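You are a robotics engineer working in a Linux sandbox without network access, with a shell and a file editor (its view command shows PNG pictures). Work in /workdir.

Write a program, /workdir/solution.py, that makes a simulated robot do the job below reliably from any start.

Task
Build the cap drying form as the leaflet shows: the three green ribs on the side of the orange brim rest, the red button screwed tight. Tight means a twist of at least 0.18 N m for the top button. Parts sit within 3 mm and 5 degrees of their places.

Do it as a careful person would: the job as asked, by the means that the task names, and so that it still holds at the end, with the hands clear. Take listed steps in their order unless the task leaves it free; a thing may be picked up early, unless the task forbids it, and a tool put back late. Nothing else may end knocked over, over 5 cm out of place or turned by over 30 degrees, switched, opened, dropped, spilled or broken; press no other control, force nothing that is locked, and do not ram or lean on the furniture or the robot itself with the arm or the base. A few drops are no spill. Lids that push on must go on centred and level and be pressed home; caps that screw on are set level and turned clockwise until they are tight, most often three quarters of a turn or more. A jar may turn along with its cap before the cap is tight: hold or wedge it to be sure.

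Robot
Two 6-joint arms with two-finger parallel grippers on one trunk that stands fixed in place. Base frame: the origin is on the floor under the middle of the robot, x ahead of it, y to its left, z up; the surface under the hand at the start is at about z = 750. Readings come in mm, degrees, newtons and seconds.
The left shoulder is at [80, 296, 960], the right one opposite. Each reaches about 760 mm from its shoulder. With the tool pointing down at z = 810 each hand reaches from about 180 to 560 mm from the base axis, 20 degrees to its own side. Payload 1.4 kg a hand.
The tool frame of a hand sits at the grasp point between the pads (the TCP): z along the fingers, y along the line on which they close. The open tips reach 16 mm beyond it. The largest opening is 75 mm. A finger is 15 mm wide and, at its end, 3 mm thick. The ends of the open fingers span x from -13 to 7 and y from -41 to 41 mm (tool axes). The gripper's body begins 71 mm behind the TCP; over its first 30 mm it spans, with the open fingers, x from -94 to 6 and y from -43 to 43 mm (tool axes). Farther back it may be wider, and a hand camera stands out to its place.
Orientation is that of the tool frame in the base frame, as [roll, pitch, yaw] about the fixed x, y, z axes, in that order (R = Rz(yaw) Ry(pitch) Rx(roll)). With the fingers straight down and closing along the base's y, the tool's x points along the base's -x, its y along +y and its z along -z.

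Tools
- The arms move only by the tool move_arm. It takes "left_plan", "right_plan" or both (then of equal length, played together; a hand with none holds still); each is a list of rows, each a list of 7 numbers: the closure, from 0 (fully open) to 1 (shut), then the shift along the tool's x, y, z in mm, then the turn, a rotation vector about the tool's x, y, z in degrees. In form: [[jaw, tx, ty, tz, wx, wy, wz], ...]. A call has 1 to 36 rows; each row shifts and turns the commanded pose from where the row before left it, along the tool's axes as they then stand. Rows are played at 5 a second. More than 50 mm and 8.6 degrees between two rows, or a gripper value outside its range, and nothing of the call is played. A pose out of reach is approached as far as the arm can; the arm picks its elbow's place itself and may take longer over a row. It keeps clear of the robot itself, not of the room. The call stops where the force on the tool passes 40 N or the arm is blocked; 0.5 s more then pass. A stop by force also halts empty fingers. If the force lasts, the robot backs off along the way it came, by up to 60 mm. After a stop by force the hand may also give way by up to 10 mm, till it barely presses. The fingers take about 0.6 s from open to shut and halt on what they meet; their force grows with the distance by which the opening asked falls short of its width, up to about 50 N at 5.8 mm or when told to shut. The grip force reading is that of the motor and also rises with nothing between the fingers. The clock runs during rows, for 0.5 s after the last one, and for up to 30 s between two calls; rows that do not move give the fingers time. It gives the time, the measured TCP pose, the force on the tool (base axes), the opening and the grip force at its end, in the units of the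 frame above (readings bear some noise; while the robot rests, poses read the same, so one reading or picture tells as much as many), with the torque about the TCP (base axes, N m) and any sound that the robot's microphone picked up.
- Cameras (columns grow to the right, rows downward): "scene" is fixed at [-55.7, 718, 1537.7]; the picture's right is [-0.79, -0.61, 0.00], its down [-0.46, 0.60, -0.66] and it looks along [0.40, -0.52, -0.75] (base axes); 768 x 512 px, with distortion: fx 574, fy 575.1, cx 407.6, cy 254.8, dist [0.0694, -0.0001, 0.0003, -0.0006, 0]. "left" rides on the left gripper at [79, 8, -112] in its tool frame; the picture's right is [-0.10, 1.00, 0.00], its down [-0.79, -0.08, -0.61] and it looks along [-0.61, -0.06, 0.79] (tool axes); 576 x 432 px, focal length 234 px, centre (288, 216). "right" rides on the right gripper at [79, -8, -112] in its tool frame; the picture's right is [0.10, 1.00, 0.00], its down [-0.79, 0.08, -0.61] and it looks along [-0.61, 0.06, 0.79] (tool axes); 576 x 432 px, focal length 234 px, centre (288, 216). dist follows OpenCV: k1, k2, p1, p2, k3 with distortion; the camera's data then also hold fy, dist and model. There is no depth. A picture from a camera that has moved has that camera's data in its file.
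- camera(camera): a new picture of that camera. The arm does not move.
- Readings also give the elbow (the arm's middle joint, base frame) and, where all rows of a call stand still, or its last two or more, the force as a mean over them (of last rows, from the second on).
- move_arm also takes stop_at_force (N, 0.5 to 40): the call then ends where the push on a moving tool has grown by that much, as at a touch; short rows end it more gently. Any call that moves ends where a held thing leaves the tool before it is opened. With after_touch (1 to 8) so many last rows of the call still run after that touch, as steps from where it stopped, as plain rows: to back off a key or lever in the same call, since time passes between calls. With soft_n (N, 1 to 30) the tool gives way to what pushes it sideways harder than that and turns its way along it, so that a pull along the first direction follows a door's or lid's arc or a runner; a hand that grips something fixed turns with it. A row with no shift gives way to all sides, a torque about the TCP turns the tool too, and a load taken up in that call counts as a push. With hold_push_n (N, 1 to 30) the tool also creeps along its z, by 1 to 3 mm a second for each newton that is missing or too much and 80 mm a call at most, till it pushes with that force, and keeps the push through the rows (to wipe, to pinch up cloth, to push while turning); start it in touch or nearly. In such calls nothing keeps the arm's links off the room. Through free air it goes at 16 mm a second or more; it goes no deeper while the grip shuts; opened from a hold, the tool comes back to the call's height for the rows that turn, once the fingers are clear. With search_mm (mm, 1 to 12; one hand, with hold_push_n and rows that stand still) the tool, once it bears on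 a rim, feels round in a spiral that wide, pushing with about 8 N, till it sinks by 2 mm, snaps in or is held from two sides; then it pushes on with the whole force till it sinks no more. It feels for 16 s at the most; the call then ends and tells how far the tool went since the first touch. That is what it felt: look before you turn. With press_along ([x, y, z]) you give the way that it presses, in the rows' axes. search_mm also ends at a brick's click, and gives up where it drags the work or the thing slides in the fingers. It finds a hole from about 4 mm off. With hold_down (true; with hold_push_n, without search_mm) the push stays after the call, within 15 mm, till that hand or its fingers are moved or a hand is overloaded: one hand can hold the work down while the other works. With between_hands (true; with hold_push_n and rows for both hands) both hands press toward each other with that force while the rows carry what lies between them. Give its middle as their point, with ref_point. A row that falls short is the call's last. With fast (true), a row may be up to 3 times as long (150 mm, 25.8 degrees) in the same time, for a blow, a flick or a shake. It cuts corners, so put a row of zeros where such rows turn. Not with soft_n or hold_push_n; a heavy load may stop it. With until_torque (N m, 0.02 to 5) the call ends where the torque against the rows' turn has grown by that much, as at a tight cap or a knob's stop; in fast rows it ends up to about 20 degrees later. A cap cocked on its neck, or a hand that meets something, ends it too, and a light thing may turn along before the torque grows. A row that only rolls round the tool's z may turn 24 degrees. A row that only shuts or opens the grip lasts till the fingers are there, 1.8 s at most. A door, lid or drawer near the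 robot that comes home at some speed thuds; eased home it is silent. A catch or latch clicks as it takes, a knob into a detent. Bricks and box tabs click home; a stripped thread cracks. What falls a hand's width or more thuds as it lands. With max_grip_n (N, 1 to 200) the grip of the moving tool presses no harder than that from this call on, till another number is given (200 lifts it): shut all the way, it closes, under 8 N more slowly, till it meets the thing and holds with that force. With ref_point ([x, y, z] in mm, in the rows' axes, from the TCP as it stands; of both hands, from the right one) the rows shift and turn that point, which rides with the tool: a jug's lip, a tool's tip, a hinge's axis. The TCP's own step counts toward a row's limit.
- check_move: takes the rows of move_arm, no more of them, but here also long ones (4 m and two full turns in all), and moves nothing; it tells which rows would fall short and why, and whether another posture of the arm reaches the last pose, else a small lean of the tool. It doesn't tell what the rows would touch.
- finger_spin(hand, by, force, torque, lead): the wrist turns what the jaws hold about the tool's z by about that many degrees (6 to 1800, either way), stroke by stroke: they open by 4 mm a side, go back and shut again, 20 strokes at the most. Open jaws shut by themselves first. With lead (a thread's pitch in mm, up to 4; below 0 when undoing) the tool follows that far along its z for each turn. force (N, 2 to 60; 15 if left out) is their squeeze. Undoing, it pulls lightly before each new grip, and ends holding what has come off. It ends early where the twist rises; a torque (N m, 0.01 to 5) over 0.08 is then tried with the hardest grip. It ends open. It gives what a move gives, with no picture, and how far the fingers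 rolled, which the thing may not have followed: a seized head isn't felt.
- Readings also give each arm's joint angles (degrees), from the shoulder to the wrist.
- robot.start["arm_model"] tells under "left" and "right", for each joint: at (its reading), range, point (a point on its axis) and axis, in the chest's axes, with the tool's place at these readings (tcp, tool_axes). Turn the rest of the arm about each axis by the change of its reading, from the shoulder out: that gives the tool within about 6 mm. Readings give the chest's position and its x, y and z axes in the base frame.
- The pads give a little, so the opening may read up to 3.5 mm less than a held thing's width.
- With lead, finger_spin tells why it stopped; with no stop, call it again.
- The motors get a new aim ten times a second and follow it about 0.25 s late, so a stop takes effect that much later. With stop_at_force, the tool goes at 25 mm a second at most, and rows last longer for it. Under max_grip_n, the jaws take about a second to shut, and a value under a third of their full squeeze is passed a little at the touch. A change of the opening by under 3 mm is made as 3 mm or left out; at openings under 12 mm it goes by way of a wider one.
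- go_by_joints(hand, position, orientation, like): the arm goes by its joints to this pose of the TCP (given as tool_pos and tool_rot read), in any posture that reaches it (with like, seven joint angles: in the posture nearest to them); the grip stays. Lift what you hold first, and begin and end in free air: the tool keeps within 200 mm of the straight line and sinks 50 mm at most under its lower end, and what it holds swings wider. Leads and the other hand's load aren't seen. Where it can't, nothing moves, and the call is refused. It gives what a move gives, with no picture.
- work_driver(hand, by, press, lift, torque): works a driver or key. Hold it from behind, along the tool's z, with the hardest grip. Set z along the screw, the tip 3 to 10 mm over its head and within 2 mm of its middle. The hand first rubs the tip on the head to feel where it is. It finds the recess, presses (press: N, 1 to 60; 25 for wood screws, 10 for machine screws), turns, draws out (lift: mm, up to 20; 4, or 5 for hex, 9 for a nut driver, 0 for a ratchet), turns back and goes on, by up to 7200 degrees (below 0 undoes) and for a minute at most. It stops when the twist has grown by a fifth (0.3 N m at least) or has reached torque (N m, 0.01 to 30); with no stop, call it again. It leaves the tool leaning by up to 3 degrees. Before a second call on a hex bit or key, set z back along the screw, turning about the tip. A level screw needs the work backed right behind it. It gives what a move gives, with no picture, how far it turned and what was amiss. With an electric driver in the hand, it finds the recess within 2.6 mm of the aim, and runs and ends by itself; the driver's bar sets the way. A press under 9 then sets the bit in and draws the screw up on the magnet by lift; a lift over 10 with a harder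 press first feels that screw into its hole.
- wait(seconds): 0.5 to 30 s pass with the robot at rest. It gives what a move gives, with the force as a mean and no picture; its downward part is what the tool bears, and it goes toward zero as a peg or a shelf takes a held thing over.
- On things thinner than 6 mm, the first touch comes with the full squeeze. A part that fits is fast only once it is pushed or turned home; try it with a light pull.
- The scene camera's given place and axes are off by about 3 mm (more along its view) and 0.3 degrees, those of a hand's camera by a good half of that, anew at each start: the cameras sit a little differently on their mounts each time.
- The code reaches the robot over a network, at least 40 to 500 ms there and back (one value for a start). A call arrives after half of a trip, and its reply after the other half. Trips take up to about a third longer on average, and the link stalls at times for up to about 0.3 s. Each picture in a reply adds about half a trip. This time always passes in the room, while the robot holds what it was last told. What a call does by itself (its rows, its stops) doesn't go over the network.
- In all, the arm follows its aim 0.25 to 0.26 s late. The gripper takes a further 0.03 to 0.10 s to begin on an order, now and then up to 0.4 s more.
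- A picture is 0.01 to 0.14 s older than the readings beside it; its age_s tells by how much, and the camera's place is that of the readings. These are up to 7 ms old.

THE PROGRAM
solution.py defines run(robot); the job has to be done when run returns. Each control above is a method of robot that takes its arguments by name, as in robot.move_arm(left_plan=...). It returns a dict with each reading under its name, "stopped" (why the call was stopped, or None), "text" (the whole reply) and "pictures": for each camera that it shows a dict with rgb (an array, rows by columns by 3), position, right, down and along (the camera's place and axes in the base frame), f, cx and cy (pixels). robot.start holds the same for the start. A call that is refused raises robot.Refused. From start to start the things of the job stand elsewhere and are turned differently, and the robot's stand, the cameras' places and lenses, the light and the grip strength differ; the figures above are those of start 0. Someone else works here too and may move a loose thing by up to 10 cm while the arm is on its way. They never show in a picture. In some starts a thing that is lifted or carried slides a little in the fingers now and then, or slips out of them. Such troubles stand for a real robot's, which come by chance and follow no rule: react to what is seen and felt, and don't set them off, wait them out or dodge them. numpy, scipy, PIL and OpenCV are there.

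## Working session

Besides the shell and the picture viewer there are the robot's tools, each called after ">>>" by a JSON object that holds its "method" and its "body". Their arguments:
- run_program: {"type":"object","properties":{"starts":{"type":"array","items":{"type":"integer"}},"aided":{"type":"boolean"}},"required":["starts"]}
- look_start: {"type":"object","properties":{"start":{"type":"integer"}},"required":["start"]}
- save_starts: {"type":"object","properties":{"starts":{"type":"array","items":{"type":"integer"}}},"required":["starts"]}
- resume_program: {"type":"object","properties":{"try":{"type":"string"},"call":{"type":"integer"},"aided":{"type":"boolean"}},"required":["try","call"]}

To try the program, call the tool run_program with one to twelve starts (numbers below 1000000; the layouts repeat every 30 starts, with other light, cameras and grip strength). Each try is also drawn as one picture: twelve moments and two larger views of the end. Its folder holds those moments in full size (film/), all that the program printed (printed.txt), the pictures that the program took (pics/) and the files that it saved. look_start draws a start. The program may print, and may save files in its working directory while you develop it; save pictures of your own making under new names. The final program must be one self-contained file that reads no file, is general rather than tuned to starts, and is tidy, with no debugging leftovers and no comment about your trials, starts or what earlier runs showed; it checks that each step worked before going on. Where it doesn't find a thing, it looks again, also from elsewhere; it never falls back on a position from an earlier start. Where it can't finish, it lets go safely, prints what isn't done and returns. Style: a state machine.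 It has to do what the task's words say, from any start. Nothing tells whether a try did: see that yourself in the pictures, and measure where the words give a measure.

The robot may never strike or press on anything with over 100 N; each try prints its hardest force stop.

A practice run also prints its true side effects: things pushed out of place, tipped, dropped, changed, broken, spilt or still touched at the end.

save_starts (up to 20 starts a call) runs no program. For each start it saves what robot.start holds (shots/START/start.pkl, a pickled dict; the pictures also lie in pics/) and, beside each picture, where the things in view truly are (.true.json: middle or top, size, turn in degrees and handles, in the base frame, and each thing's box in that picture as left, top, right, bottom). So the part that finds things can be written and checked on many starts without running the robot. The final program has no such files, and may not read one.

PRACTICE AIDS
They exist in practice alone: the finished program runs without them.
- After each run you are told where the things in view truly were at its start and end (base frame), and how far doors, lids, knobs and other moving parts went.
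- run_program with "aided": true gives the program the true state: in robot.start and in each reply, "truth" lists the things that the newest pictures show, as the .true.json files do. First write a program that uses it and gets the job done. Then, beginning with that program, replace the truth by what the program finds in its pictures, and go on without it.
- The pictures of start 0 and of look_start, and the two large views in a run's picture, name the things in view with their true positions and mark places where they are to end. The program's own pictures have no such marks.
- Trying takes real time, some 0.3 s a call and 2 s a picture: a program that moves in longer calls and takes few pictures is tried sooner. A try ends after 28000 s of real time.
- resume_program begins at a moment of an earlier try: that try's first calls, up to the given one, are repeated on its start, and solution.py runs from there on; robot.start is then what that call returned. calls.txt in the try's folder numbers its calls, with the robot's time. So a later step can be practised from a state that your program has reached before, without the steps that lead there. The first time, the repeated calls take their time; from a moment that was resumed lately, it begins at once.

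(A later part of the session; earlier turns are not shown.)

>>> {"method": "run_program", "body": {"starts": [125,126,128,129,131,133,134,135,136,137,138,140], "aided": false}}

```text
start 125: the program ran to its end; ended at 2139 s after 910 calls; force stops 0; side effects: none; picture: runs/026_start125/film.png
truly, at the start (base frame, mm): form foot middle [529.0, 275.0, 864.0], turned 116.0 degrees; long sleeve middle [527.0, 36.0, 783.0], turned -134.0 degrees; brim rest middle [335.0, 483.0, 775.0], turned 11.0 degrees; short collar middle [608.0, 93.0, 766.0], turned -68.0 degrees; band plate middle [505.0, 502.0, 776.0], turned -88.0 degrees; crown disc middle [540.0, 105.0, 763.0], turned 57.0 degrees; green rib middle [344.0, 105.0, 811.0], turned -93.0 degrees; green rib middle [389.0, 103.0, 811.0], turned -93.0 degrees; green rib middle [434.0, 100.0, 811.0], turned -93.0 degrees; yellow rib middle [479.0, 97.0, 811.0], turned -93.0 degrees; yellow rib middle [339.0, 5.0, 811.0], turned -93.0 degrees; yellow rib middle [383.0, 3.0, 811.0], turned -93.0 degrees; yellow rib middle [428.0, 0.0, 811.0], turned -93.0 degrees; yellow rib middle [473.0, -2.0, 811.0], turned -93.0 degrees; top button middle [577.0, -28.0, 767.0], turned 175.0 degrees; rib board middle [483.0, 46.0, 760.0], turned -93.0 degrees
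truly, at the end (base frame, mm): form foot middle [399.0, 282.0, 864.0], turned 87.0 degrees; long sleeve middle [399.0, 282.0, 791.0], turned -137.0 degrees; brim rest middle [338.0, 285.0, 833.0], turned -93.0 degrees; band plate middle [399.0, 283.0, 872.0], turned -93.0 degrees; crown disc middle [399.0, 282.0, 964.0], turned 152.0 degrees; green rib middle [363.0, 321.0, 906.0], turned 132.0 degrees; green rib middle [360.0, 247.0, 906.0], turned -138.0 degrees; green rib middle [346.0, 285.0, 906.0], turned 177.0 degrees; yellow rib middle [434.0, 244.0, 907.0], turned -48.0 degrees; yellow rib middle [396.0, 230.0, 906.0], turned -93.0 degrees; yellow rib middle [437.0, 318.0, 907.0], turned 43.0 degrees; yellow rib middle [401.0, 335.0, 906.0], turned 88.0 degrees; top button middle [399.0, 282.0, 978.0], turned -159.0 degrees; plate board middle [436.0, 500.0, 754.0], turned -88.0 degrees; lint roller middle [565.0, -408.0, 776.0], turned 82.0 degrees; lint roller roll middle [572.0, -357.0, 776.0], turned to 0.0 degrees (shut 0.0, open 360.0)
truly, parts that move: lint roller roll turns from 0 (shut) to 360 (open) degrees: 0 at the start, 0 to 0 on the way, 0 at the end
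The form is built.

start 126: the program ran to its end; ended at 2263 s after 989 calls; force stops 0; side effects: none; picture: runs/026_start126/film.png
truly, at the start (base frame, mm): form foot middle [521.0, 74.0, 864.0], turned 90.0 degrees; long sleeve middle [472.0, -143.0, 783.0], turned -76.0 degrees; brim rest middle [315.0, 283.0, 775.0], turned -171.0 degrees; short collar middle [579.0, -97.0, 764.0], turned -57.0 degrees; band plate middle [504.0, 316.0, 776.0], turned -7.0 degrees; crown disc middle [569.0, -213.0, 763.0], turned -157.0 degrees; green rib middle [268.0, -119.0, 811.0], turned -90.0 degrees; green rib middle [313.0, -119.0, 811.0], turned -90.0 degrees; green rib middle [358.0, -119.0, 811.0], turned -90.0 degrees; yellow rib middle [403.0, -119.0, 811.0], turned -90.0 degrees; yellow rib middle [268.0, -219.0, 811.0], turned -90.0 degrees; yellow rib middle [313.0, -219.0, 811.0], turned -90.0 degrees; yellow rib middle [358.0, -219.0, 811.0], turned -90.0 degrees; yellow rib middle [403.0, -219.0, 811.0], turned -90.0 degrees; top button middle [443.0, -202.0, 767.0], turned 68.0 degrees; rib board middle [410.0, -170.0, 760.0], turned -90.0 degrees
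truly, at the end (base frame, mm): form foot middle [327.0, 57.0, 864.0], turned 49.0 degrees; long sleeve middle [327.0, 58.0, 791.0], turned -15.0 degrees; brim rest middle [280.0, 98.0, 833.0], turned -131.0 degrees; band plate middle [327.0, 58.0, 872.0], turned -41.0 degrees; crown disc middle [327.0, 57.0, 964.0], turned 149.0 degrees; green rib middle [274.0, 55.0, 906.0], turned -176.0 degrees; green rib middle [323.0, 111.0, 906.0], turned 94.0 degrees; green rib middle [287.0, 93.0, 906.0], turned 139.0 degrees; yellow rib middle [292.0, 19.0, 906.0], turned -131.0 degrees; yellow rib middle [379.0, 62.0, 907.0], turned 4.0 degrees; yellow rib middle [361.0, 98.0, 906.0], turned 49.0 degrees; top button middle [327.0, 57.0, 978.0], turned 9.0 degrees; plate board middle [414.0, 297.0, 754.0], turned -81.0 degrees; cap brush middle [509.0, -378.0, 766.0], turned -62.0 degrees; box lid middle [563.0, 558.0, 850.0], turned -88.0 degrees; lint roller roll middle [522.0, -557.0, 776.0], turned to 0.0 degrees (shut 0.0, open 360.0)
truly, parts that move: lint roller roll turns from 0 (shut) to 360 (open) degrees: 0 at the start, 0 to 0 on the way, 0 at the end
The form is built.

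start 128: the program ran to its end; ended at 2072 s after 875 calls; force stops 0; side effects: none; picture: runs/026_start128/film.png
truly, at the start (base frame, mm): form foot middle [430.0, 216.0, 864.0], turned 84.0 degrees; long sleeve middle [603.0, 62.0, 783.0], turned -90.0 degrees; brim rest middle [386.0, 494.0, 775.0], turned 2.0 degrees; short collar middle [578.0, -74.0, 766.0], turned 138.0 degrees; band plate middle [560.0, 451.0, 776.0], turned -89.0 degrees; crown disc middle [546.0, 31.0, 763.0], turned 4.0 degrees; green rib middle [318.0, 32.0, 811.0], turned -90.0 degrees; green rib middle [363.0, 32.0, 811.0], turned -90.0 degrees; green rib middle [408.0, 32.0, 811.0], turned -90.0 degrees; yellow rib middle [453.0, 32.0, 811.0], turned -90.0 degrees; yellow rib middle [318.0, -68.0, 811.0], turned -90.0 degrees; yellow rib middle [363.0, -68.0, 811.0], turned -90.0 degrees; yellow rib middle [408.0, -68.0, 811.0], turned -90.0 degrees; yellow rib middle [453.0, -68.0, 811.0], turned -90.0 degrees; top button middle [492.0, -84.0, 767.0], turned 60.0 degrees; rib board middle [460.0, -20.0, 760.0], turned -90.0 degrees
truly, at the end (base frame, mm): form foot middle [396.0, 213.0, 864.0], turned 77.0 degrees; brim rest middle [336.0, 226.0, 832.0], turned -102.0 degrees; band plate middle [396.0, 213.0, 872.0], turned -103.0 degrees; crown disc middle [397.0, 213.0, 964.0], turned 114.0 degrees; green rib middle [367.0, 258.0, 906.0], turned 122.0 degrees; green rib middle [350.0, 185.0, 906.0], turned -148.0 degrees; green rib middle [344.0, 225.0, 906.0], turned 167.0 degrees; yellow rib middle [423.0, 169.0, 907.0], turned -58.0 degrees; yellow rib middle [439.0, 241.0, 907.0], turned 33.0 degrees; yellow rib middle [407.0, 265.0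, 906.0], turned 77.0 degrees; yellow rib middle [446.0, 202.0, 907.0], turned -13.0 degrees; yellow rib middle [383.0, 162.0, 906.0], turned -103.0 degrees; top button middle [396.0, 213.0, 978.0], turned 77.0 degrees; plate board middle [491.0, 450.0, 754.0], turned -89.0 degrees; lint roller middle [565.0, -458.0, 776.0], turned 82.0 degrees; lint roller roll middle [572.0, -407.0, 776.0], turned to 0.0 degrees (shut 0.0, open 360.0)
truly, parts that move: lint roller roll turns from 0 (shut) to 360 (open) degrees: 0 at the start, 0 to 0 on the way, 0 at the end
The form is built.

start 129: the program ran to its end; ended at 2452 s after 958 calls; force stops 0; side effects: none; picture: runs/026_start129/film.png
truly, at the start (base frame, mm): form foot middle [594.0, 67.0, 864.0], turned -99.0 degrees; long sleeve middle [556.0, -233.0, 783.0], turned -33.0 degrees; brim rest middle [407.0, 304.0, 775.0], turned 180.0 degrees; short collar middle [547.0, -176.0, 766.0], turned 94.0 degrees; band plate middle [576.0, 302.0, 776.0], turned -90.0 degrees; crown disc middle [615.0, -198.0, 763.0], turned -90.0 degrees; green rib middle [368.0, -119.0, 811.0], turned -90.0 degrees; green rib middle [413.0, -119.0, 811.0], turned -90.0 degrees; green rib middle [458.0, -119.0, 811.0], turned -90.0 degrees; yellow rib middle [503.0, -119.0, 811.0], turned -90.0 degrees; yellow rib middle [368.0, -219.0, 811.0], turned -90.0 degrees; yellow rib middle [413.0, -219.0, 811.0], turned -90.0 degrees; yellow rib middle [458.0, -219.0, 811.0], turned -90.0 degrees; yellow rib middle [503.0, -219.0, 811.0], turned -90.0 degrees; top button middle [585.0, -125.0, 767.0], turned -48.0 degrees; plate board middle [507.0, 302.0, 754.0], turned -90.0 degrees
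truly, at the end (base frame, mm): form foot middle [407.0, 60.0, 864.0], turned -123.0 degrees; brim rest middle [440.0, 111.0, 833.0], turned 147.0 degrees; band plate middle [407.0, 60.0, 872.0], turned -123.0 degrees; crown disc middle [406.0, 60.0, 964.0], turned 160.0 degrees; green rib middle [436.0, 105.0, 906.0], turned 57.0 degrees; green rib middle [459.0, 72.0, 906.0], turned 11.0 degrees; green rib middle [396.0, 112.0, 906.0], turned 102.0 degrees; yellow rib middle [355.0, 50.0, 907.0], turned -168.0 degrees; yellow rib middle [378.0, 17.0, 907.0], turned -123.0 degrees; yellow rib middle [363.0, 90.0, 906.0], turned 147.0 degrees; top button middle [407.0, 60.0, 978.0], turned -37.0 degrees; plate board middle [507.0, 302.0, 754.0], turned -90.0 degrees
The form is built.

start 131: the program ran to its end; ended at 2250 s after 998 calls; force stops 0; side effects: none; picture: runs/026_start131/film.png
truly, at the start (base frame, mm): form foot middle [422.0, 173.0, 864.0], turned -125.0 degrees; long sleeve middle [496.0, -129.0, 783.0], turned -157.0 degrees; brim rest middle [320.0, 414.0, 775.0], turned 118.0 degrees; short collar middle [598.0, -66.0, 766.0], turned -144.0 degrees; band plate middle [517.0, 419.0, 776.0], turned -88.0 degrees; crown disc middle [528.0, -38.0, 763.0], turned 30.0 degrees; green rib middle [314.0, -23.0, 811.0], turned -86.0 degrees; green rib middle [359.0, -20.0, 811.0], turned -86.0 degrees; green rib middle [404.0, -16.0, 811.0], turned -86.0 degrees; yellow rib middle [449.0, -13.0, 811.0], turned -86.0 degrees; yellow rib middle [322.0, -123.0, 811.0], turned -86.0 degrees; yellow rib middle [367.0, -120.0, 811.0], turned -86.0 degrees; yellow rib middle [411.0, -116.0, 811.0], turned -86.0 degrees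; yellow rib middle [456.0, -113.0, 811.0], turned -86.0 degrees; top button middle [608.0, -135.0, 767.0], turned -86.0 degrees; rib board middle [460.0, -64.0, 760.0], turned -86.0 degrees
truly, at the end (base frame, mm): form foot middle [375.0, 158.0, 864.0], turned -114.0 degrees; brim rest middle [400.0, 214.0, 832.0], turned 156.0 degrees; band plate middle [376.0, 158.0, 872.0], turned -114.0 degrees; crown disc middle [375.0, 157.0, 964.0], turned 80.0 degrees; green rib middle [425.0, 177.0, 906.0], turned 21.0 degrees; green rib middle [397.0, 206.0, 906.0], turned 66.0 degrees; green rib middle [357.0, 207.0, 906.0], turned 111.0 degrees; yellow rib middle [395.0, 109.0, 907.0], turned -69.0 degrees; yellow rib middle [424.0, 137.0, 906.0], turned -24.0 degrees; yellow rib middle [355.0, 110.0, 907.0], turned -114.0 degrees; yellow rib middle [326.0, 139.0, 907.0], turned -159.0 degrees; yellow rib middle [327.0, 180.0, 906.0], turned 156.0 degrees; top button middle [375.0, 158.0, 978.0], turned 3.0 degrees; plate board middle [448.0, 416.0, 754.0], turned -88.0 degrees; lint roller roll middle [572.0, -457.0, 776.0], turned to 0.0 degrees (shut 0.0, open 360.0); lint roller middle [565.0, -508.0, 776.0], turned 82.0 degrees
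truly, parts that move: lint roller roll turns from 0 (shut) to 360 (open) degrees: 0 at the start, 0 to 0 on the way, 0 at the end
The form is built.

start 133: the program ran to its end; ended at 2099 s after 952 calls; force stops 0; side effects: none; picture: runs/026_start133/film.png
truly, at the start (base frame, mm): form foot middle [531.0, 240.0, 864.0], turned -178.0 degrees; long sleeve middle [513.0, 68.0, 783.0], turned -116.0 degrees; brim rest middle [334.0, 514.0, 775.0], turned 179.0 degrees; short collar middle [601.0, 49.0, 766.0], turned -91.0 degrees; band plate middle [519.0, 515.0, 776.0], turned -83.0 degrees; crown disc middle [563.0, -4.0, 763.0], turned -91.0 degrees; green rib middle [317.0, 78.0, 811.0], turned -91.0 degrees; green rib middle [362.0, 77.0, 811.0], turned -91.0 degrees; green rib middle [407.0, 77.0, 811.0], turned -91.0 degrees; yellow rib middle [452.0, 76.0, 811.0], turned -91.0 degrees; yellow rib middle [316.0, -22.0, 811.0], turned -91.0 degrees; yellow rib middle [361.0, -23.0, 811.0], turned -91.0 degrees; yellow rib middle [406.0, -23.0, 811.0], turned -91.0 degrees; yellow rib middle [451.0, -24.0, 811.0], turned -91.0 degrees; top button middle [493.0, -8.0, 767.0], turned -107.0 degrees; lint roller middle [565.0, -408.0, 776.0], turned 82.0 degrees
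truly, at the end (base frame, mm): form foot middle [396.0, 258.0, 864.0], turned 172.0 degrees; brim rest middle [456.0, 249.0, 833.0], turned 82.0 degrees; band plate middle [396.0, 257.0, 872.0], turned -98.0 degrees; crown disc middle [395.0, 258.0, 964.0], turned -71.0 degrees; green rib middle [439.0, 289.0, 906.0], turned 37.0 degrees; green rib middle [427.0, 215.0, 906.0], turned -53.0 degrees; green rib middle [448.0, 249.0, 906.0], turned -8.0 degrees; yellow rib middle [344.0, 265.0, 907.0], turned 172.0 degrees; yellow rib middle [404.0, 309.0, 906.0], turned 82.0 degrees; yellow rib middle [388.0, 205.0, 906.0], turned -98.0 degrees; yellow rib middle [354.0, 226.0, 906.0], turned -143.0 degrees; yellow rib middle [365.0, 300.0, 906.0], turned 126.0 degrees; top button middle [396.0, 258.0, 978.0], turned -85.0 degrees; plate board middle [434.0, 510.0, 754.0], turned -91.0 degrees; lint roller middle [565.0, -408.0, 776.0], turned 82.0 degrees; lint roller roll middle [572.0, -357.0, 776.0], turned to 0.0 degrees (shut 0.0, open 360.0)
truly, parts that move: lint roller roll turns from 0 (shut) to 360 (open) degrees: 0 at the start, 0 to 0 on the way, 0 at the end
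The form is built.

start 134: the program ran to its end; ended at 2135 s after 939 calls; force stops 0; side effects: none; picture: runs/026_start134/film.png
truly, at the start (base frame, mm): form foot middle [475.0, 121.0, 864.0], turned -179.0 degrees; long sleeve middle [553.0, -38.0, 783.0], turned -90.0 degrees; brim rest middle [301.0, 322.0, 775.0], turned 175.0 degrees; short collar middle [453.0, -211.0, 766.0], turned -98.0 degrees; band plate middle [489.0, 349.0, 776.0], turned -72.0 degrees; crown disc middle [559.0, -169.0, 763.0], turned -48.0 degrees; green rib middle [268.0, -69.0, 811.0], turned -90.0 degrees; green rib middle [313.0, -69.0, 811.0], turned -90.0 degrees; green rib middle [358.0, -69.0, 811.0], turned -90.0 degrees; yellow rib middle [403.0, -69.0, 811.0], turned -90.0 degrees; yellow rib middle [268.0, -169.0, 811.0], turned -90.0 degrees; yellow rib middle [313.0, -169.0, 811.0], turned -90.0 degrees; yellow rib middle [358.0, -169.0, 811.0], turned -90.0 degrees; yellow rib middle [403.0, -169.0, 811.0], turned -90.0 degrees; top button middle [468.0, -90.0, 767.0], turned 55.0 degrees; rib board middle [410.0, -120.0, 760.0], turned -90.0 degrees
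truly, at the end (base frame, mm): form foot middle [339.0, 116.0, 864.0], turned 147.0 degrees; long sleeve middle [339.0, 117.0, 791.0], turned -95.0 degrees; brim rest middle [371.0, 169.0, 833.0], turned 147.0 degrees; band plate middle [339.0, 117.0, 872.0], turned -123.0 degrees; crown disc middle [339.0, 116.0, 964.0], turned 146.0 degrees; green rib middle [390.0, 128.0, 906.0], turned 12.0 degrees; green rib middle [368.0, 161.0, 906.0], turned 57.0 degrees; green rib middle [328.0, 169.0, 906.0], turned 102.0 degrees; yellow rib middle [310.0, 73.0, 907.0], turned -123.0 degrees; yellow rib middle [287.0, 106.0, 906.0], turned -168.0 degrees; yellow rib middle [295.0, 145.0, 906.0], turned 147.0 degrees; top button middle [339.0, 116.0, 978.0], turned 82.0 degrees; plate board middle [433.0, 370.0, 754.0], turned -90.0 degrees; lint roller roll middle [522.0, -507.0, 776.0], turned to 0.0 degrees (shut 0.0, open 360.0); cap brush middle [509.0, -328.0, 766.0], turned -62.0 degrees; lint roller middle [515.0, -558.0, 776.0], turned 82.0 degrees
truly, parts that move: lint roller roll turns from 0 (shut) to 360 (open) degrees: 0 at the start, 0 to 0 on the way, 0 at the end
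The form is built.

start 135: the program ran to its end; ended at 2049 s after 903 calls; force stops 0; side effects: none; picture: runs/026_start135/film.png
truly, at the start (base frame, mm): form foot middle [441.0, 209.0, 864.0], turned -142.0 degrees; long sleeve middle [545.0, 39.0, 783.0], turned 117.0 degrees; brim rest middle [359.0, 470.0, 775.0], turned -164.0 degrees; short collar middle [603.0, 6.0, 766.0], turned -90.0 degrees; band plate middle [552.0, 481.0, 776.0], turned 90.0 degrees; crown disc middle [565.0, -48.0, 763.0], turned -90.0 degrees; green rib middle [318.0, 32.0, 811.0], turned -90.0 degrees; green rib middle [363.0, 32.0, 811.0], turned -90.0 degrees; green rib middle [408.0, 32.0, 811.0], turned -90.0 degrees; yellow rib middle [453.0, 32.0, 811.0], turned -90.0 degrees; yellow rib middle [318.0, -68.0, 811.0], turned -90.0 degrees; yellow rib middle [363.0, -68.0, 811.0], turned -90.0 degrees; yellow rib middle [408.0, -68.0, 811.0], turned -90.0 degrees; yellow rib middle [453.0, -68.0, 811.0], turned -90.0 degrees; top button middle [507.0, -29.0, 767.0], turned -97.0 degrees; rib board middle [460.0, -20.0, 760.0], turned -90.0 degrees
truly, at the end (base frame, mm): form foot middle [377.0, 229.0, 864.0], turned -103.0 degrees; brim rest middle [390.0, 289.0, 833.0], turned 167.0 degrees; band plate middle [377.0, 229.0, 872.0], turned 77.0 degrees; crown disc middle [376.0, 229.0, 964.0], turned -70.0 degrees; green rib middle [422.0, 257.0, 906.0], turned 32.0 degrees; green rib middle [388.0, 281.0, 906.0], turned 77.0 degrees; green rib middle [349.0, 274.0, 906.0], turned 122.0 degrees; yellow rib middle [429.0, 218.0, 906.0], turned -13.0 degrees; yellow rib middle [406.0, 184.0, 907.0], turned -58.0 degrees; yellow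 rib middle [333.0, 201.0, 907.0], turned -147.0 degrees; yellow rib middle [366.0, 178.0, 907.0], turned -103.0 degrees; yellow rib middle [326.0, 241.0, 906.0], turned 167.0 degrees; top button middle [377.0, 229.0, 978.0], turned -91.0 degrees; plate board middle [464.0, 449.0, 754.0], turned -88.0 degrees; lint roller middle [565.0, -458.0, 776.0], turned 82.0 degrees; lint roller roll middle [572.0, -407.0, 776.0], turned to 0.0 degrees (shut 0.0, open 360.0)
truly, parts that move: lint roller roll turns from 0 (shut) to 360 (open) degrees: 0 at the start, 0 to 0 on the way, 0 at the end
The form is built.

start 136: the program ran to its end; ended at 2145 s after 909 calls; force stops 0; side effects: none; picture: runs/026_start136/film.png
truly, at the start (base frame, mm): form foot middle [559.0, 81.0, 864.0], turned -102.0 degrees; long sleeve middle [577.0, -93.0, 783.0], turned -42.0 degrees; brim rest middle [325.0, 313.0, 775.0], turned 48.0 degrees; short collar middle [603.0, -144.0, 766.0], turned -90.0 degrees; band plate middle [530.0, 301.0, 776.0], turned -92.0 degrees; crown disc middle [604.0, -232.0, 763.0], turned 173.0 degrees; green rib middle [318.0, -119.0, 811.0], turned -90.0 degrees; green rib middle [363.0, -119.0, 811.0], turned -90.0 degrees; green rib middle [408.0, -119.0, 811.0], turned -90.0 degrees; yellow rib middle [453.0, -119.0, 811.0], turned -90.0 degrees; yellow rib middle [318.0, -219.0, 811.0], turned -90.0 degrees; yellow rib middle [363.0, -219.0, 811.0], turned -90.0 degrees; yellow rib middle [408.0, -219.0, 811.0], turned -90.0 degrees; yellow rib middle [453.0, -219.0, 811.0], turned -90.0 degrees; top button middle [508.0, -186.0, 767.0], turned -81.0 degrees; rib board middle [460.0, -170.0, 760.0], turned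 -90.0 degrees
truly, at the end (base frame, mm): form foot middle [361.0, 64.0, 864.0], turned -126.0 degrees; brim rest middle [411.0, 29.0, 833.0], turned 55.0 degrees; band plate middle [361.0, 64.0, 872.0], turned -126.0 degrees; crown disc middle [361.0, 64.0, 964.0], turned -176.0 degrees; green rib middle [414.0, 72.0, 906.0], turned 9.0 degrees; green rib middle [404.0, 33.0, 906.0], turned -36.0 degrees; green rib middle [370.0, 12.0, 906.0], turned -81.0 degrees; yellow rib middle [393.0, 107.0, 906.0], turned 54.0 degrees; yellow rib middle [330.0, 22.0, 906.0], turned -126.0 degrees; yellow rib middle [319.0, 95.0, 907.0], turned 144.0 degrees; yellow rib middle [309.0, 56.0, 907.0], turned -171.0 degrees; yellow rib middle [354.0, 116.0, 907.0], turned 99.0 degrees; top button middle [361.0, 64.0, 978.0], turned -56.0 degrees; plate board middle [461.0, 304.0, 754.0], turned -92.0 degrees; box lid middle [613.0, 558.0, 850.0], turned -88.0 degrees; cap brush middle [559.0, -378.0, 766.0], turned -62.0 degrees
The form is built.

start 137: the program ran to its end; ended at 2299 s after 908 calls; force stops 0; side effects: none; picture: runs/026_start137/film.png
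truly, at the start (base frame, mm): form foot middle [555.0, 190.0, 864.0], turned 7.0 degrees; long sleeve middle [502.0, 15.0, 783.0], turned -34.0 degrees; brim rest middle [319.0, 529.0, 775.0], turned 140.0 degrees; short collar middle [550.0, 44.0, 766.0], turned 11.0 degrees; band plate middle [529.0, 450.0, 776.0], turned -90.0 degrees; crown disc middle [610.0, -52.0, 763.0], turned 126.0 degrees; green rib middle [312.0, 30.0, 811.0], turned -88.0 degrees; green rib middle [357.0, 32.0, 811.0], turned -88.0 degrees; green rib middle [402.0, 34.0, 811.0], turned -88.0 degrees; yellow rib middle [447.0, 36.0, 811.0], turned -88.0 degrees; yellow rib middle [317.0, -70.0, 811.0], turned -88.0 degrees; yellow rib middle [362.0, -68.0, 811.0], turned -88.0 degrees; yellow rib middle [407.0, -66.0, 811.0], turned -88.0 degrees; yellow rib middle [452.0, -64.0, 811.0], turned -88.0 degrees; top button middle [517.0, -101.0, 767.0], turned -161.0 degrees; rib board middle [456.0, -15.0, 760.0], turned -88.0 degrees
truly, at the end (base frame, mm): form foot middle [387.0, 208.0, 864.0], turned -16.0 degrees; long sleeve middle [387.0, 209.0, 791.0], turned 51.0 degrees; brim rest middle [403.0, 268.0, 833.0], turned 165.0 degrees; band plate middle [387.0, 208.0, 872.0], turned -106.0 degrees; crown disc middle [387.0, 209.0, 964.0], turned 151.0 degrees; green rib middle [402.0, 259.0, 906.0], turned 74.0 degrees; green rib middle [434.0, 235.0, 906.0], turned 29.0 degrees; green rib middle [362.0, 255.0, 906.0], turned 119.0 degrees; yellow rib middle [438.0, 195.0, 906.0], turned -16.0 degrees; yellow rib middle [413.0, 163.0, 906.0], turned -61.0 degrees; yellow rib middle [342.0, 183.0, 906.0], turned -151.0 degrees; yellow rib middle [374.0, 158.0, 906.0], turned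 -106.0 degrees; yellow rib middle [337.0, 223.0, 906.0], turned 164.0 degrees; top button middle [387.0, 208.0, 978.0], turned -130.0 degrees; plate board middle [460.0, 450.0, 754.0], turned -90.0 degrees; lint roller middle [565.0, -458.0, 776.0], turned 82.0 degrees
The form is built.

start 138: the program ran to its end; ended at 1909 s after 857 calls; force stops 0; side effects: none; picture: runs/026_start138/film.png
truly, at the start (base frame, mm): form foot middle [475.0, 261.0, 864.0], turned -68.0 degrees; long sleeve middle [590.0, 2.0, 783.0], turned -10.0 degrees; brim rest middle [364.0, 523.0, 775.0], turned -180.0 degrees; short collar middle [557.0, 106.0, 766.0], turned -77.0 degrees; band plate middle [533.0, 522.0, 776.0], turned -90.0 degrees; crown disc middle [522.0, -10.0, 763.0], turned 60.0 degrees; green rib middle [318.0, 81.0, 811.0], turned -90.0 degrees; green rib middle [363.0, 81.0, 811.0], turned -90.0 degrees; green rib middle [408.0, 81.0, 811.0], turned -90.0 degrees; yellow rib middle [453.0, 81.0, 811.0], turned -90.0 degrees; yellow rib middle [318.0, -19.0, 811.0], turned -90.0 degrees; yellow rib middle [363.0, -19.0, 811.0], turned -90.0 degrees; yellow rib middle [408.0, -19.0, 811.0], turned -90.0 degrees; yellow rib middle [453.0, -19.0, 811.0], turned -90.0 degrees; top button middle [615.0, 45.0, 767.0], turned 173.0 degrees; lint roller middle [565.0, -408.0, 776.0], turned 82.0 degrees
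truly, at the end (base frame, mm): form foot middle [403.0, 254.0, 864.0], turned -98.0 degrees; brim rest middle [464.0, 246.0, 832.0], turned 82.0 degrees; band plate middle [404.0, 254.0, 872.0], turned -98.0 degrees; crown disc middle [404.0, 254.0, 964.0], turned 93.0 degrees; green rib middle [436.0, 212.0, 906.0], turned -53.0 degrees; green rib middle [456.0, 247.0, 906.0], turned -8.0 degrees; green rib middle [446.0, 286.0, 906.0], turned 37.0 degrees; yellow rib middle [352.0, 261.0, 907.0], turned 172.0 degrees; yellow rib middle [373.0, 296.0, 907.0], turned 127.0 degrees; yellow rib middle [412.0, 306.0, 906.0], turned 82.0 degrees; yellow rib middle [397.0, 202.0, 906.0], turned -98.0 degrees; yellow rib middle [362.0, 222.0, 907.0], turned -143.0 degrees; top button middle [403.0, 254.0, 978.0], turned 175.0 degrees; plate board middle [464.0, 522.0, 754.0], turned -90.0 degrees; lint roller middle [565.0, -408.0, 776.0], turned 82.0 degrees; lint roller roll middle [572.0, -357.0, 776.0], turned to 0.0 degrees (shut 0.0, open 360.0)
truly, parts that move: lint roller roll turns from 0 (shut) to 360 (open) degrees: 0 at the start, 0 to 0 on the way, 0 at the end
The form is built.

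start 140: the program ran to its end; ended at 2541 s after 992 calls; force stops 0; side effects: none; picture: runs/026_start140/film.png
truly, at the start (base frame, mm): form foot middle [481.0, 71.0, 864.0], turned -78.0 degrees; long sleeve middle [616.0, -97.0, 783.0], turned -172.0 degrees; brim rest middle [375.0, 318.0, 775.0], turned 179.0 degrees; short collar middle [530.0, -121.0, 766.0], turned 133.0 degrees; band plate middle [544.0, 315.0, 776.0], turned -91.0 degrees; crown disc middle [537.0, -191.0, 763.0], turned -73.0 degrees; green rib middle [327.0, -108.0, 811.0], turned -92.0 degrees; green rib middle [372.0, -110.0, 811.0], turned -92.0 degrees; green rib middle [417.0, -111.0, 811.0], turned -92.0 degrees; yellow rib middle [462.0, -112.0, 811.0], turned -92.0 degrees; yellow rib middle [324.0, -208.0, 811.0], turned -92.0 degrees; yellow rib middle [369.0, -209.0, 811.0], turned -92.0 degrees; yellow rib middle [414.0, -211.0, 811.0], turned -92.0 degrees; yellow rib middle [459.0, -212.0, 811.0], turned -92.0 degrees; top button middle [609.0, -165.0, 767.0], turned 100.0 degrees; rib board middle [467.0, -164.0, 760.0], turned -92.0 degrees
truly, at the end (base frame, mm): form foot middle [370.0, 65.0, 864.0], turned -126.0 degrees; long sleeve middle [371.0, 65.0, 791.0], turned -170.0 degrees; brim rest middle [406.0, 115.0, 833.0], turned 144.0 degrees; band plate middle [370.0, 65.0, 872.0], turned -126.0 degrees; crown disc middle [370.0, 65.0, 964.0], turned -144.0 degrees; green rib middle [401.0, 108.0, 906.0], turned 54.0 degrees; green rib middle [422.0, 74.0, 906.0], turned 9.0 degrees; green rib middle [362.0, 118.0, 906.0], turned 99.0 degrees; yellow rib middle [378.0, 14.0, 906.0], turned -81.0 degrees; yellow rib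 middle [318.0, 58.0, 906.0], turned -171.0 degrees; yellow rib middle [339.0, 23.0, 907.0], turned -126.0 degrees; yellow rib middle [328.0, 96.0, 906.0], turned 144.0 degrees; yellow rib middle [413.0, 34.0, 906.0], turned -36.0 degrees; top button middle [370.0, 65.0, 978.0], turned 112.0 degrees; plate board middle [475.0, 316.0, 754.0], turned -91.0 degrees; cap brush middle [559.0, -378.0, 766.0], turned -62.0 degrees
The form is built.
```

```bash
cd /workdir; export OMP_NUM_THREADS=1 OPENBLAS_NUM_THREADS=1; md5sum solution.py old/final_a.py runs/026_start125/solution.py; ls runs/026_start125; head -n 5 runs/026_start125/calls.txt | cut -c1-250; tail -n 22 runs/026_start125/calls.txt | cut -c1-200; cat runs/026_start*/printed.txt | sort | uniq -c; grep -l -i -E "thud|crack|click" runs/026_start*/calls.txt; python3 exp/ends.py 026
```

```text
a094b612116eaac90837c42c326c40ae  solution.py
a094b612116eaac90837c42c326c40ae  old/final_a.py
a094b612116eaac90837c42c326c40ae  runs/026_start125/solution.py
calls.txt
film
film.png
pics
printed.txt
solution.py
1 1.1 s move_arm
2 2.0 s go_by_joints
3 3.2 s move_arm
4 4.1 s go_by_joints
5 9.1 s move_arm
889 2089.7 s move_arm
890 2090.6 s move_arm
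891 2091.6 s move_arm
892 2092.6 s move_arm
893 2093.5 s move_arm
894 2094.4 s move_arm
895 2095.4 s move_arm
896 2096.3 s move_arm
897 2097.3 s move_arm
898 2098.3 s move_arm
899 2099.3 s move_arm
900 2102.1 s move_arm
901 2103.5 s move_arm
902 2108.1 s move_arm
903 2112.0 s move_arm
904 2112.2 s camera
905 2118.2 s move_arm
906 2118.4 s camera
907 2123.5 s move_arm
908 2130.9 s move_arm
909 2131.2 s camera
910 2139.0 s move_arm
     12 The form is built.
```

View /workdir/v/ends.png

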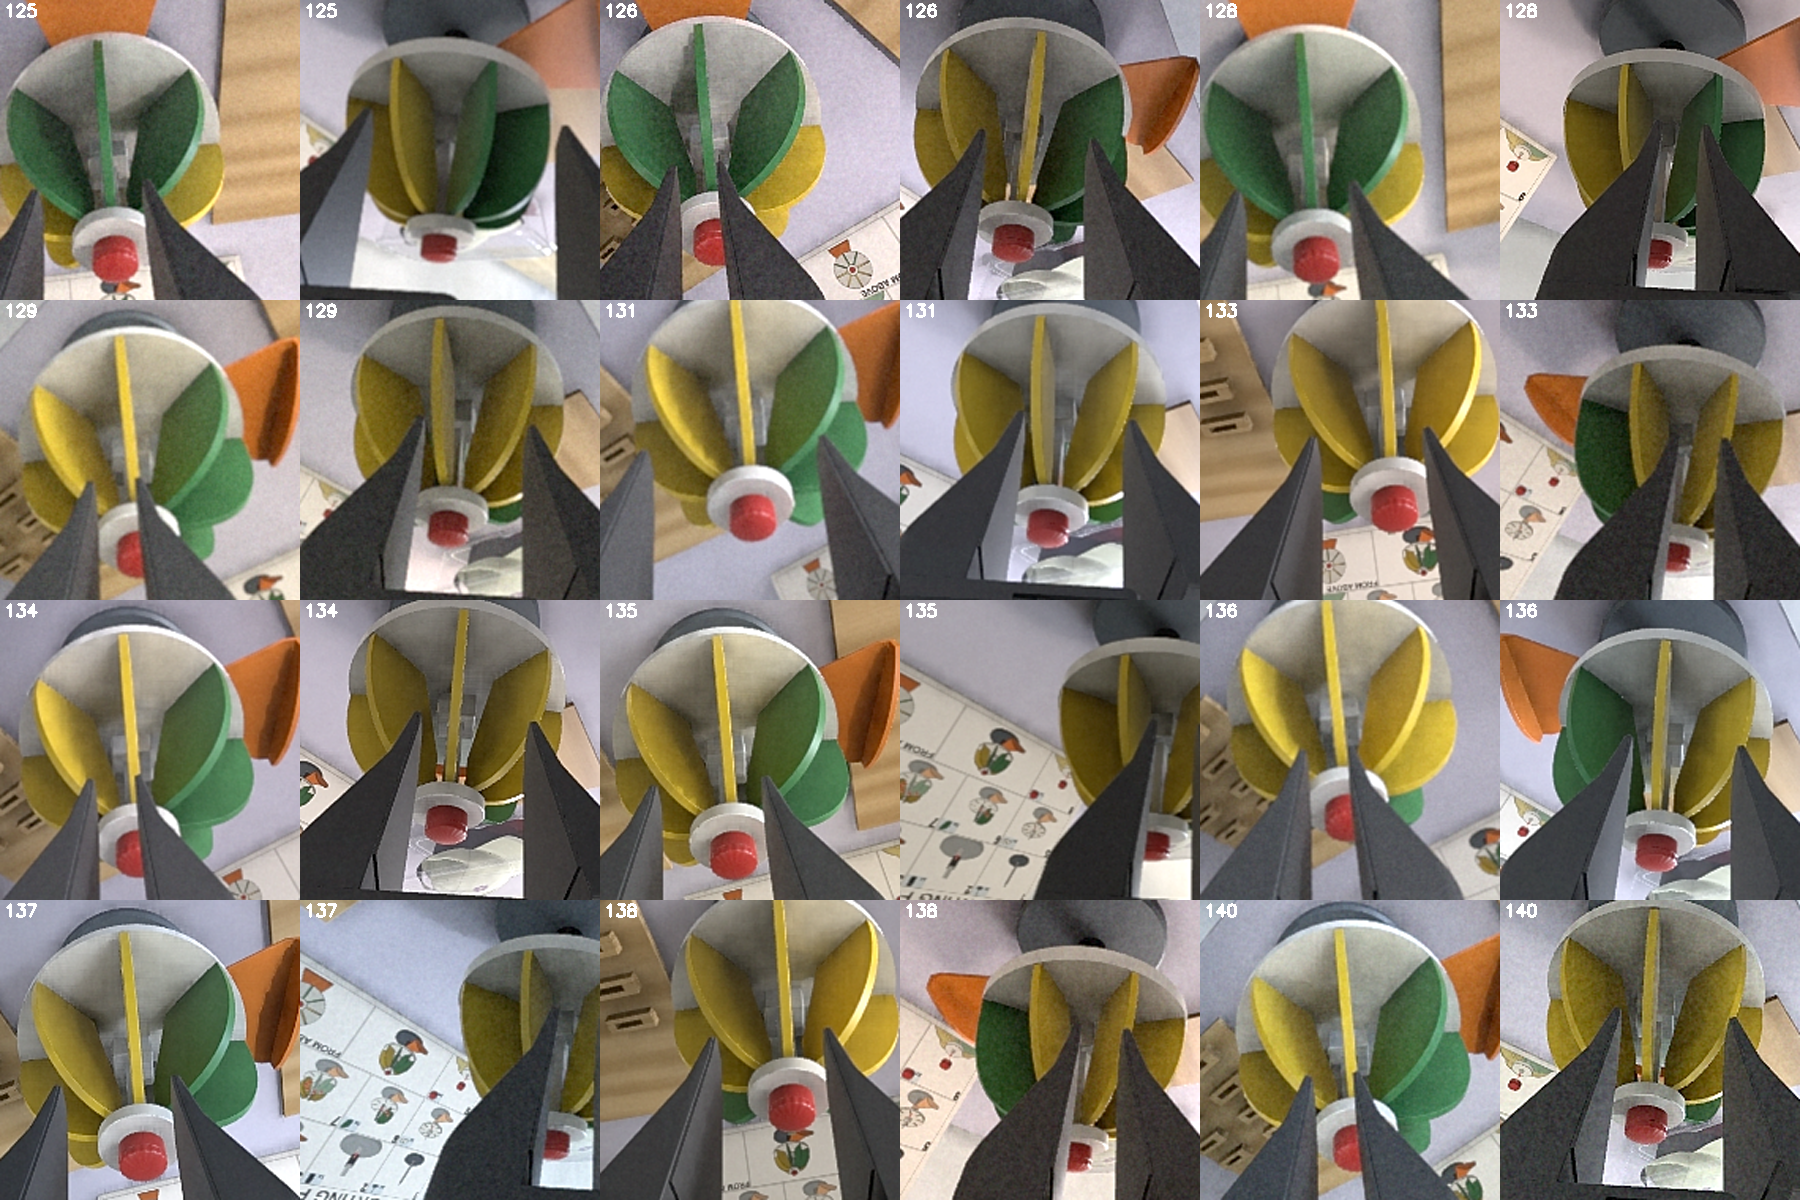

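```bash
cd /workdir && md5sum solution.py old/final_a.py && wc -l solution.py && python3 -m py_compile solution.py && echo compiled && grep -nE "open\(|truth|np\.load|pickle|imread|imwrite|\.save\(" solution.py | head
```

```text
a094b612116eaac90837c42c326c40ae  solution.py
a094b612116eaac90837c42c326c40ae  old/final_a.py
2770 solution.py
compiled
1535:def wide_open(name):
1610:        room = empty_room(world, hand, wide_open(name))
1665:    rooms = {hand: empty_room(world, hand, wide_open(name), [name]) for hand in SIDE}
1694:        self.open_rooms = {hand: empty_room(world, hand, wide_open(name)) for hand in SIDE}
2394:        arm.jaws(wide_open(name))
```

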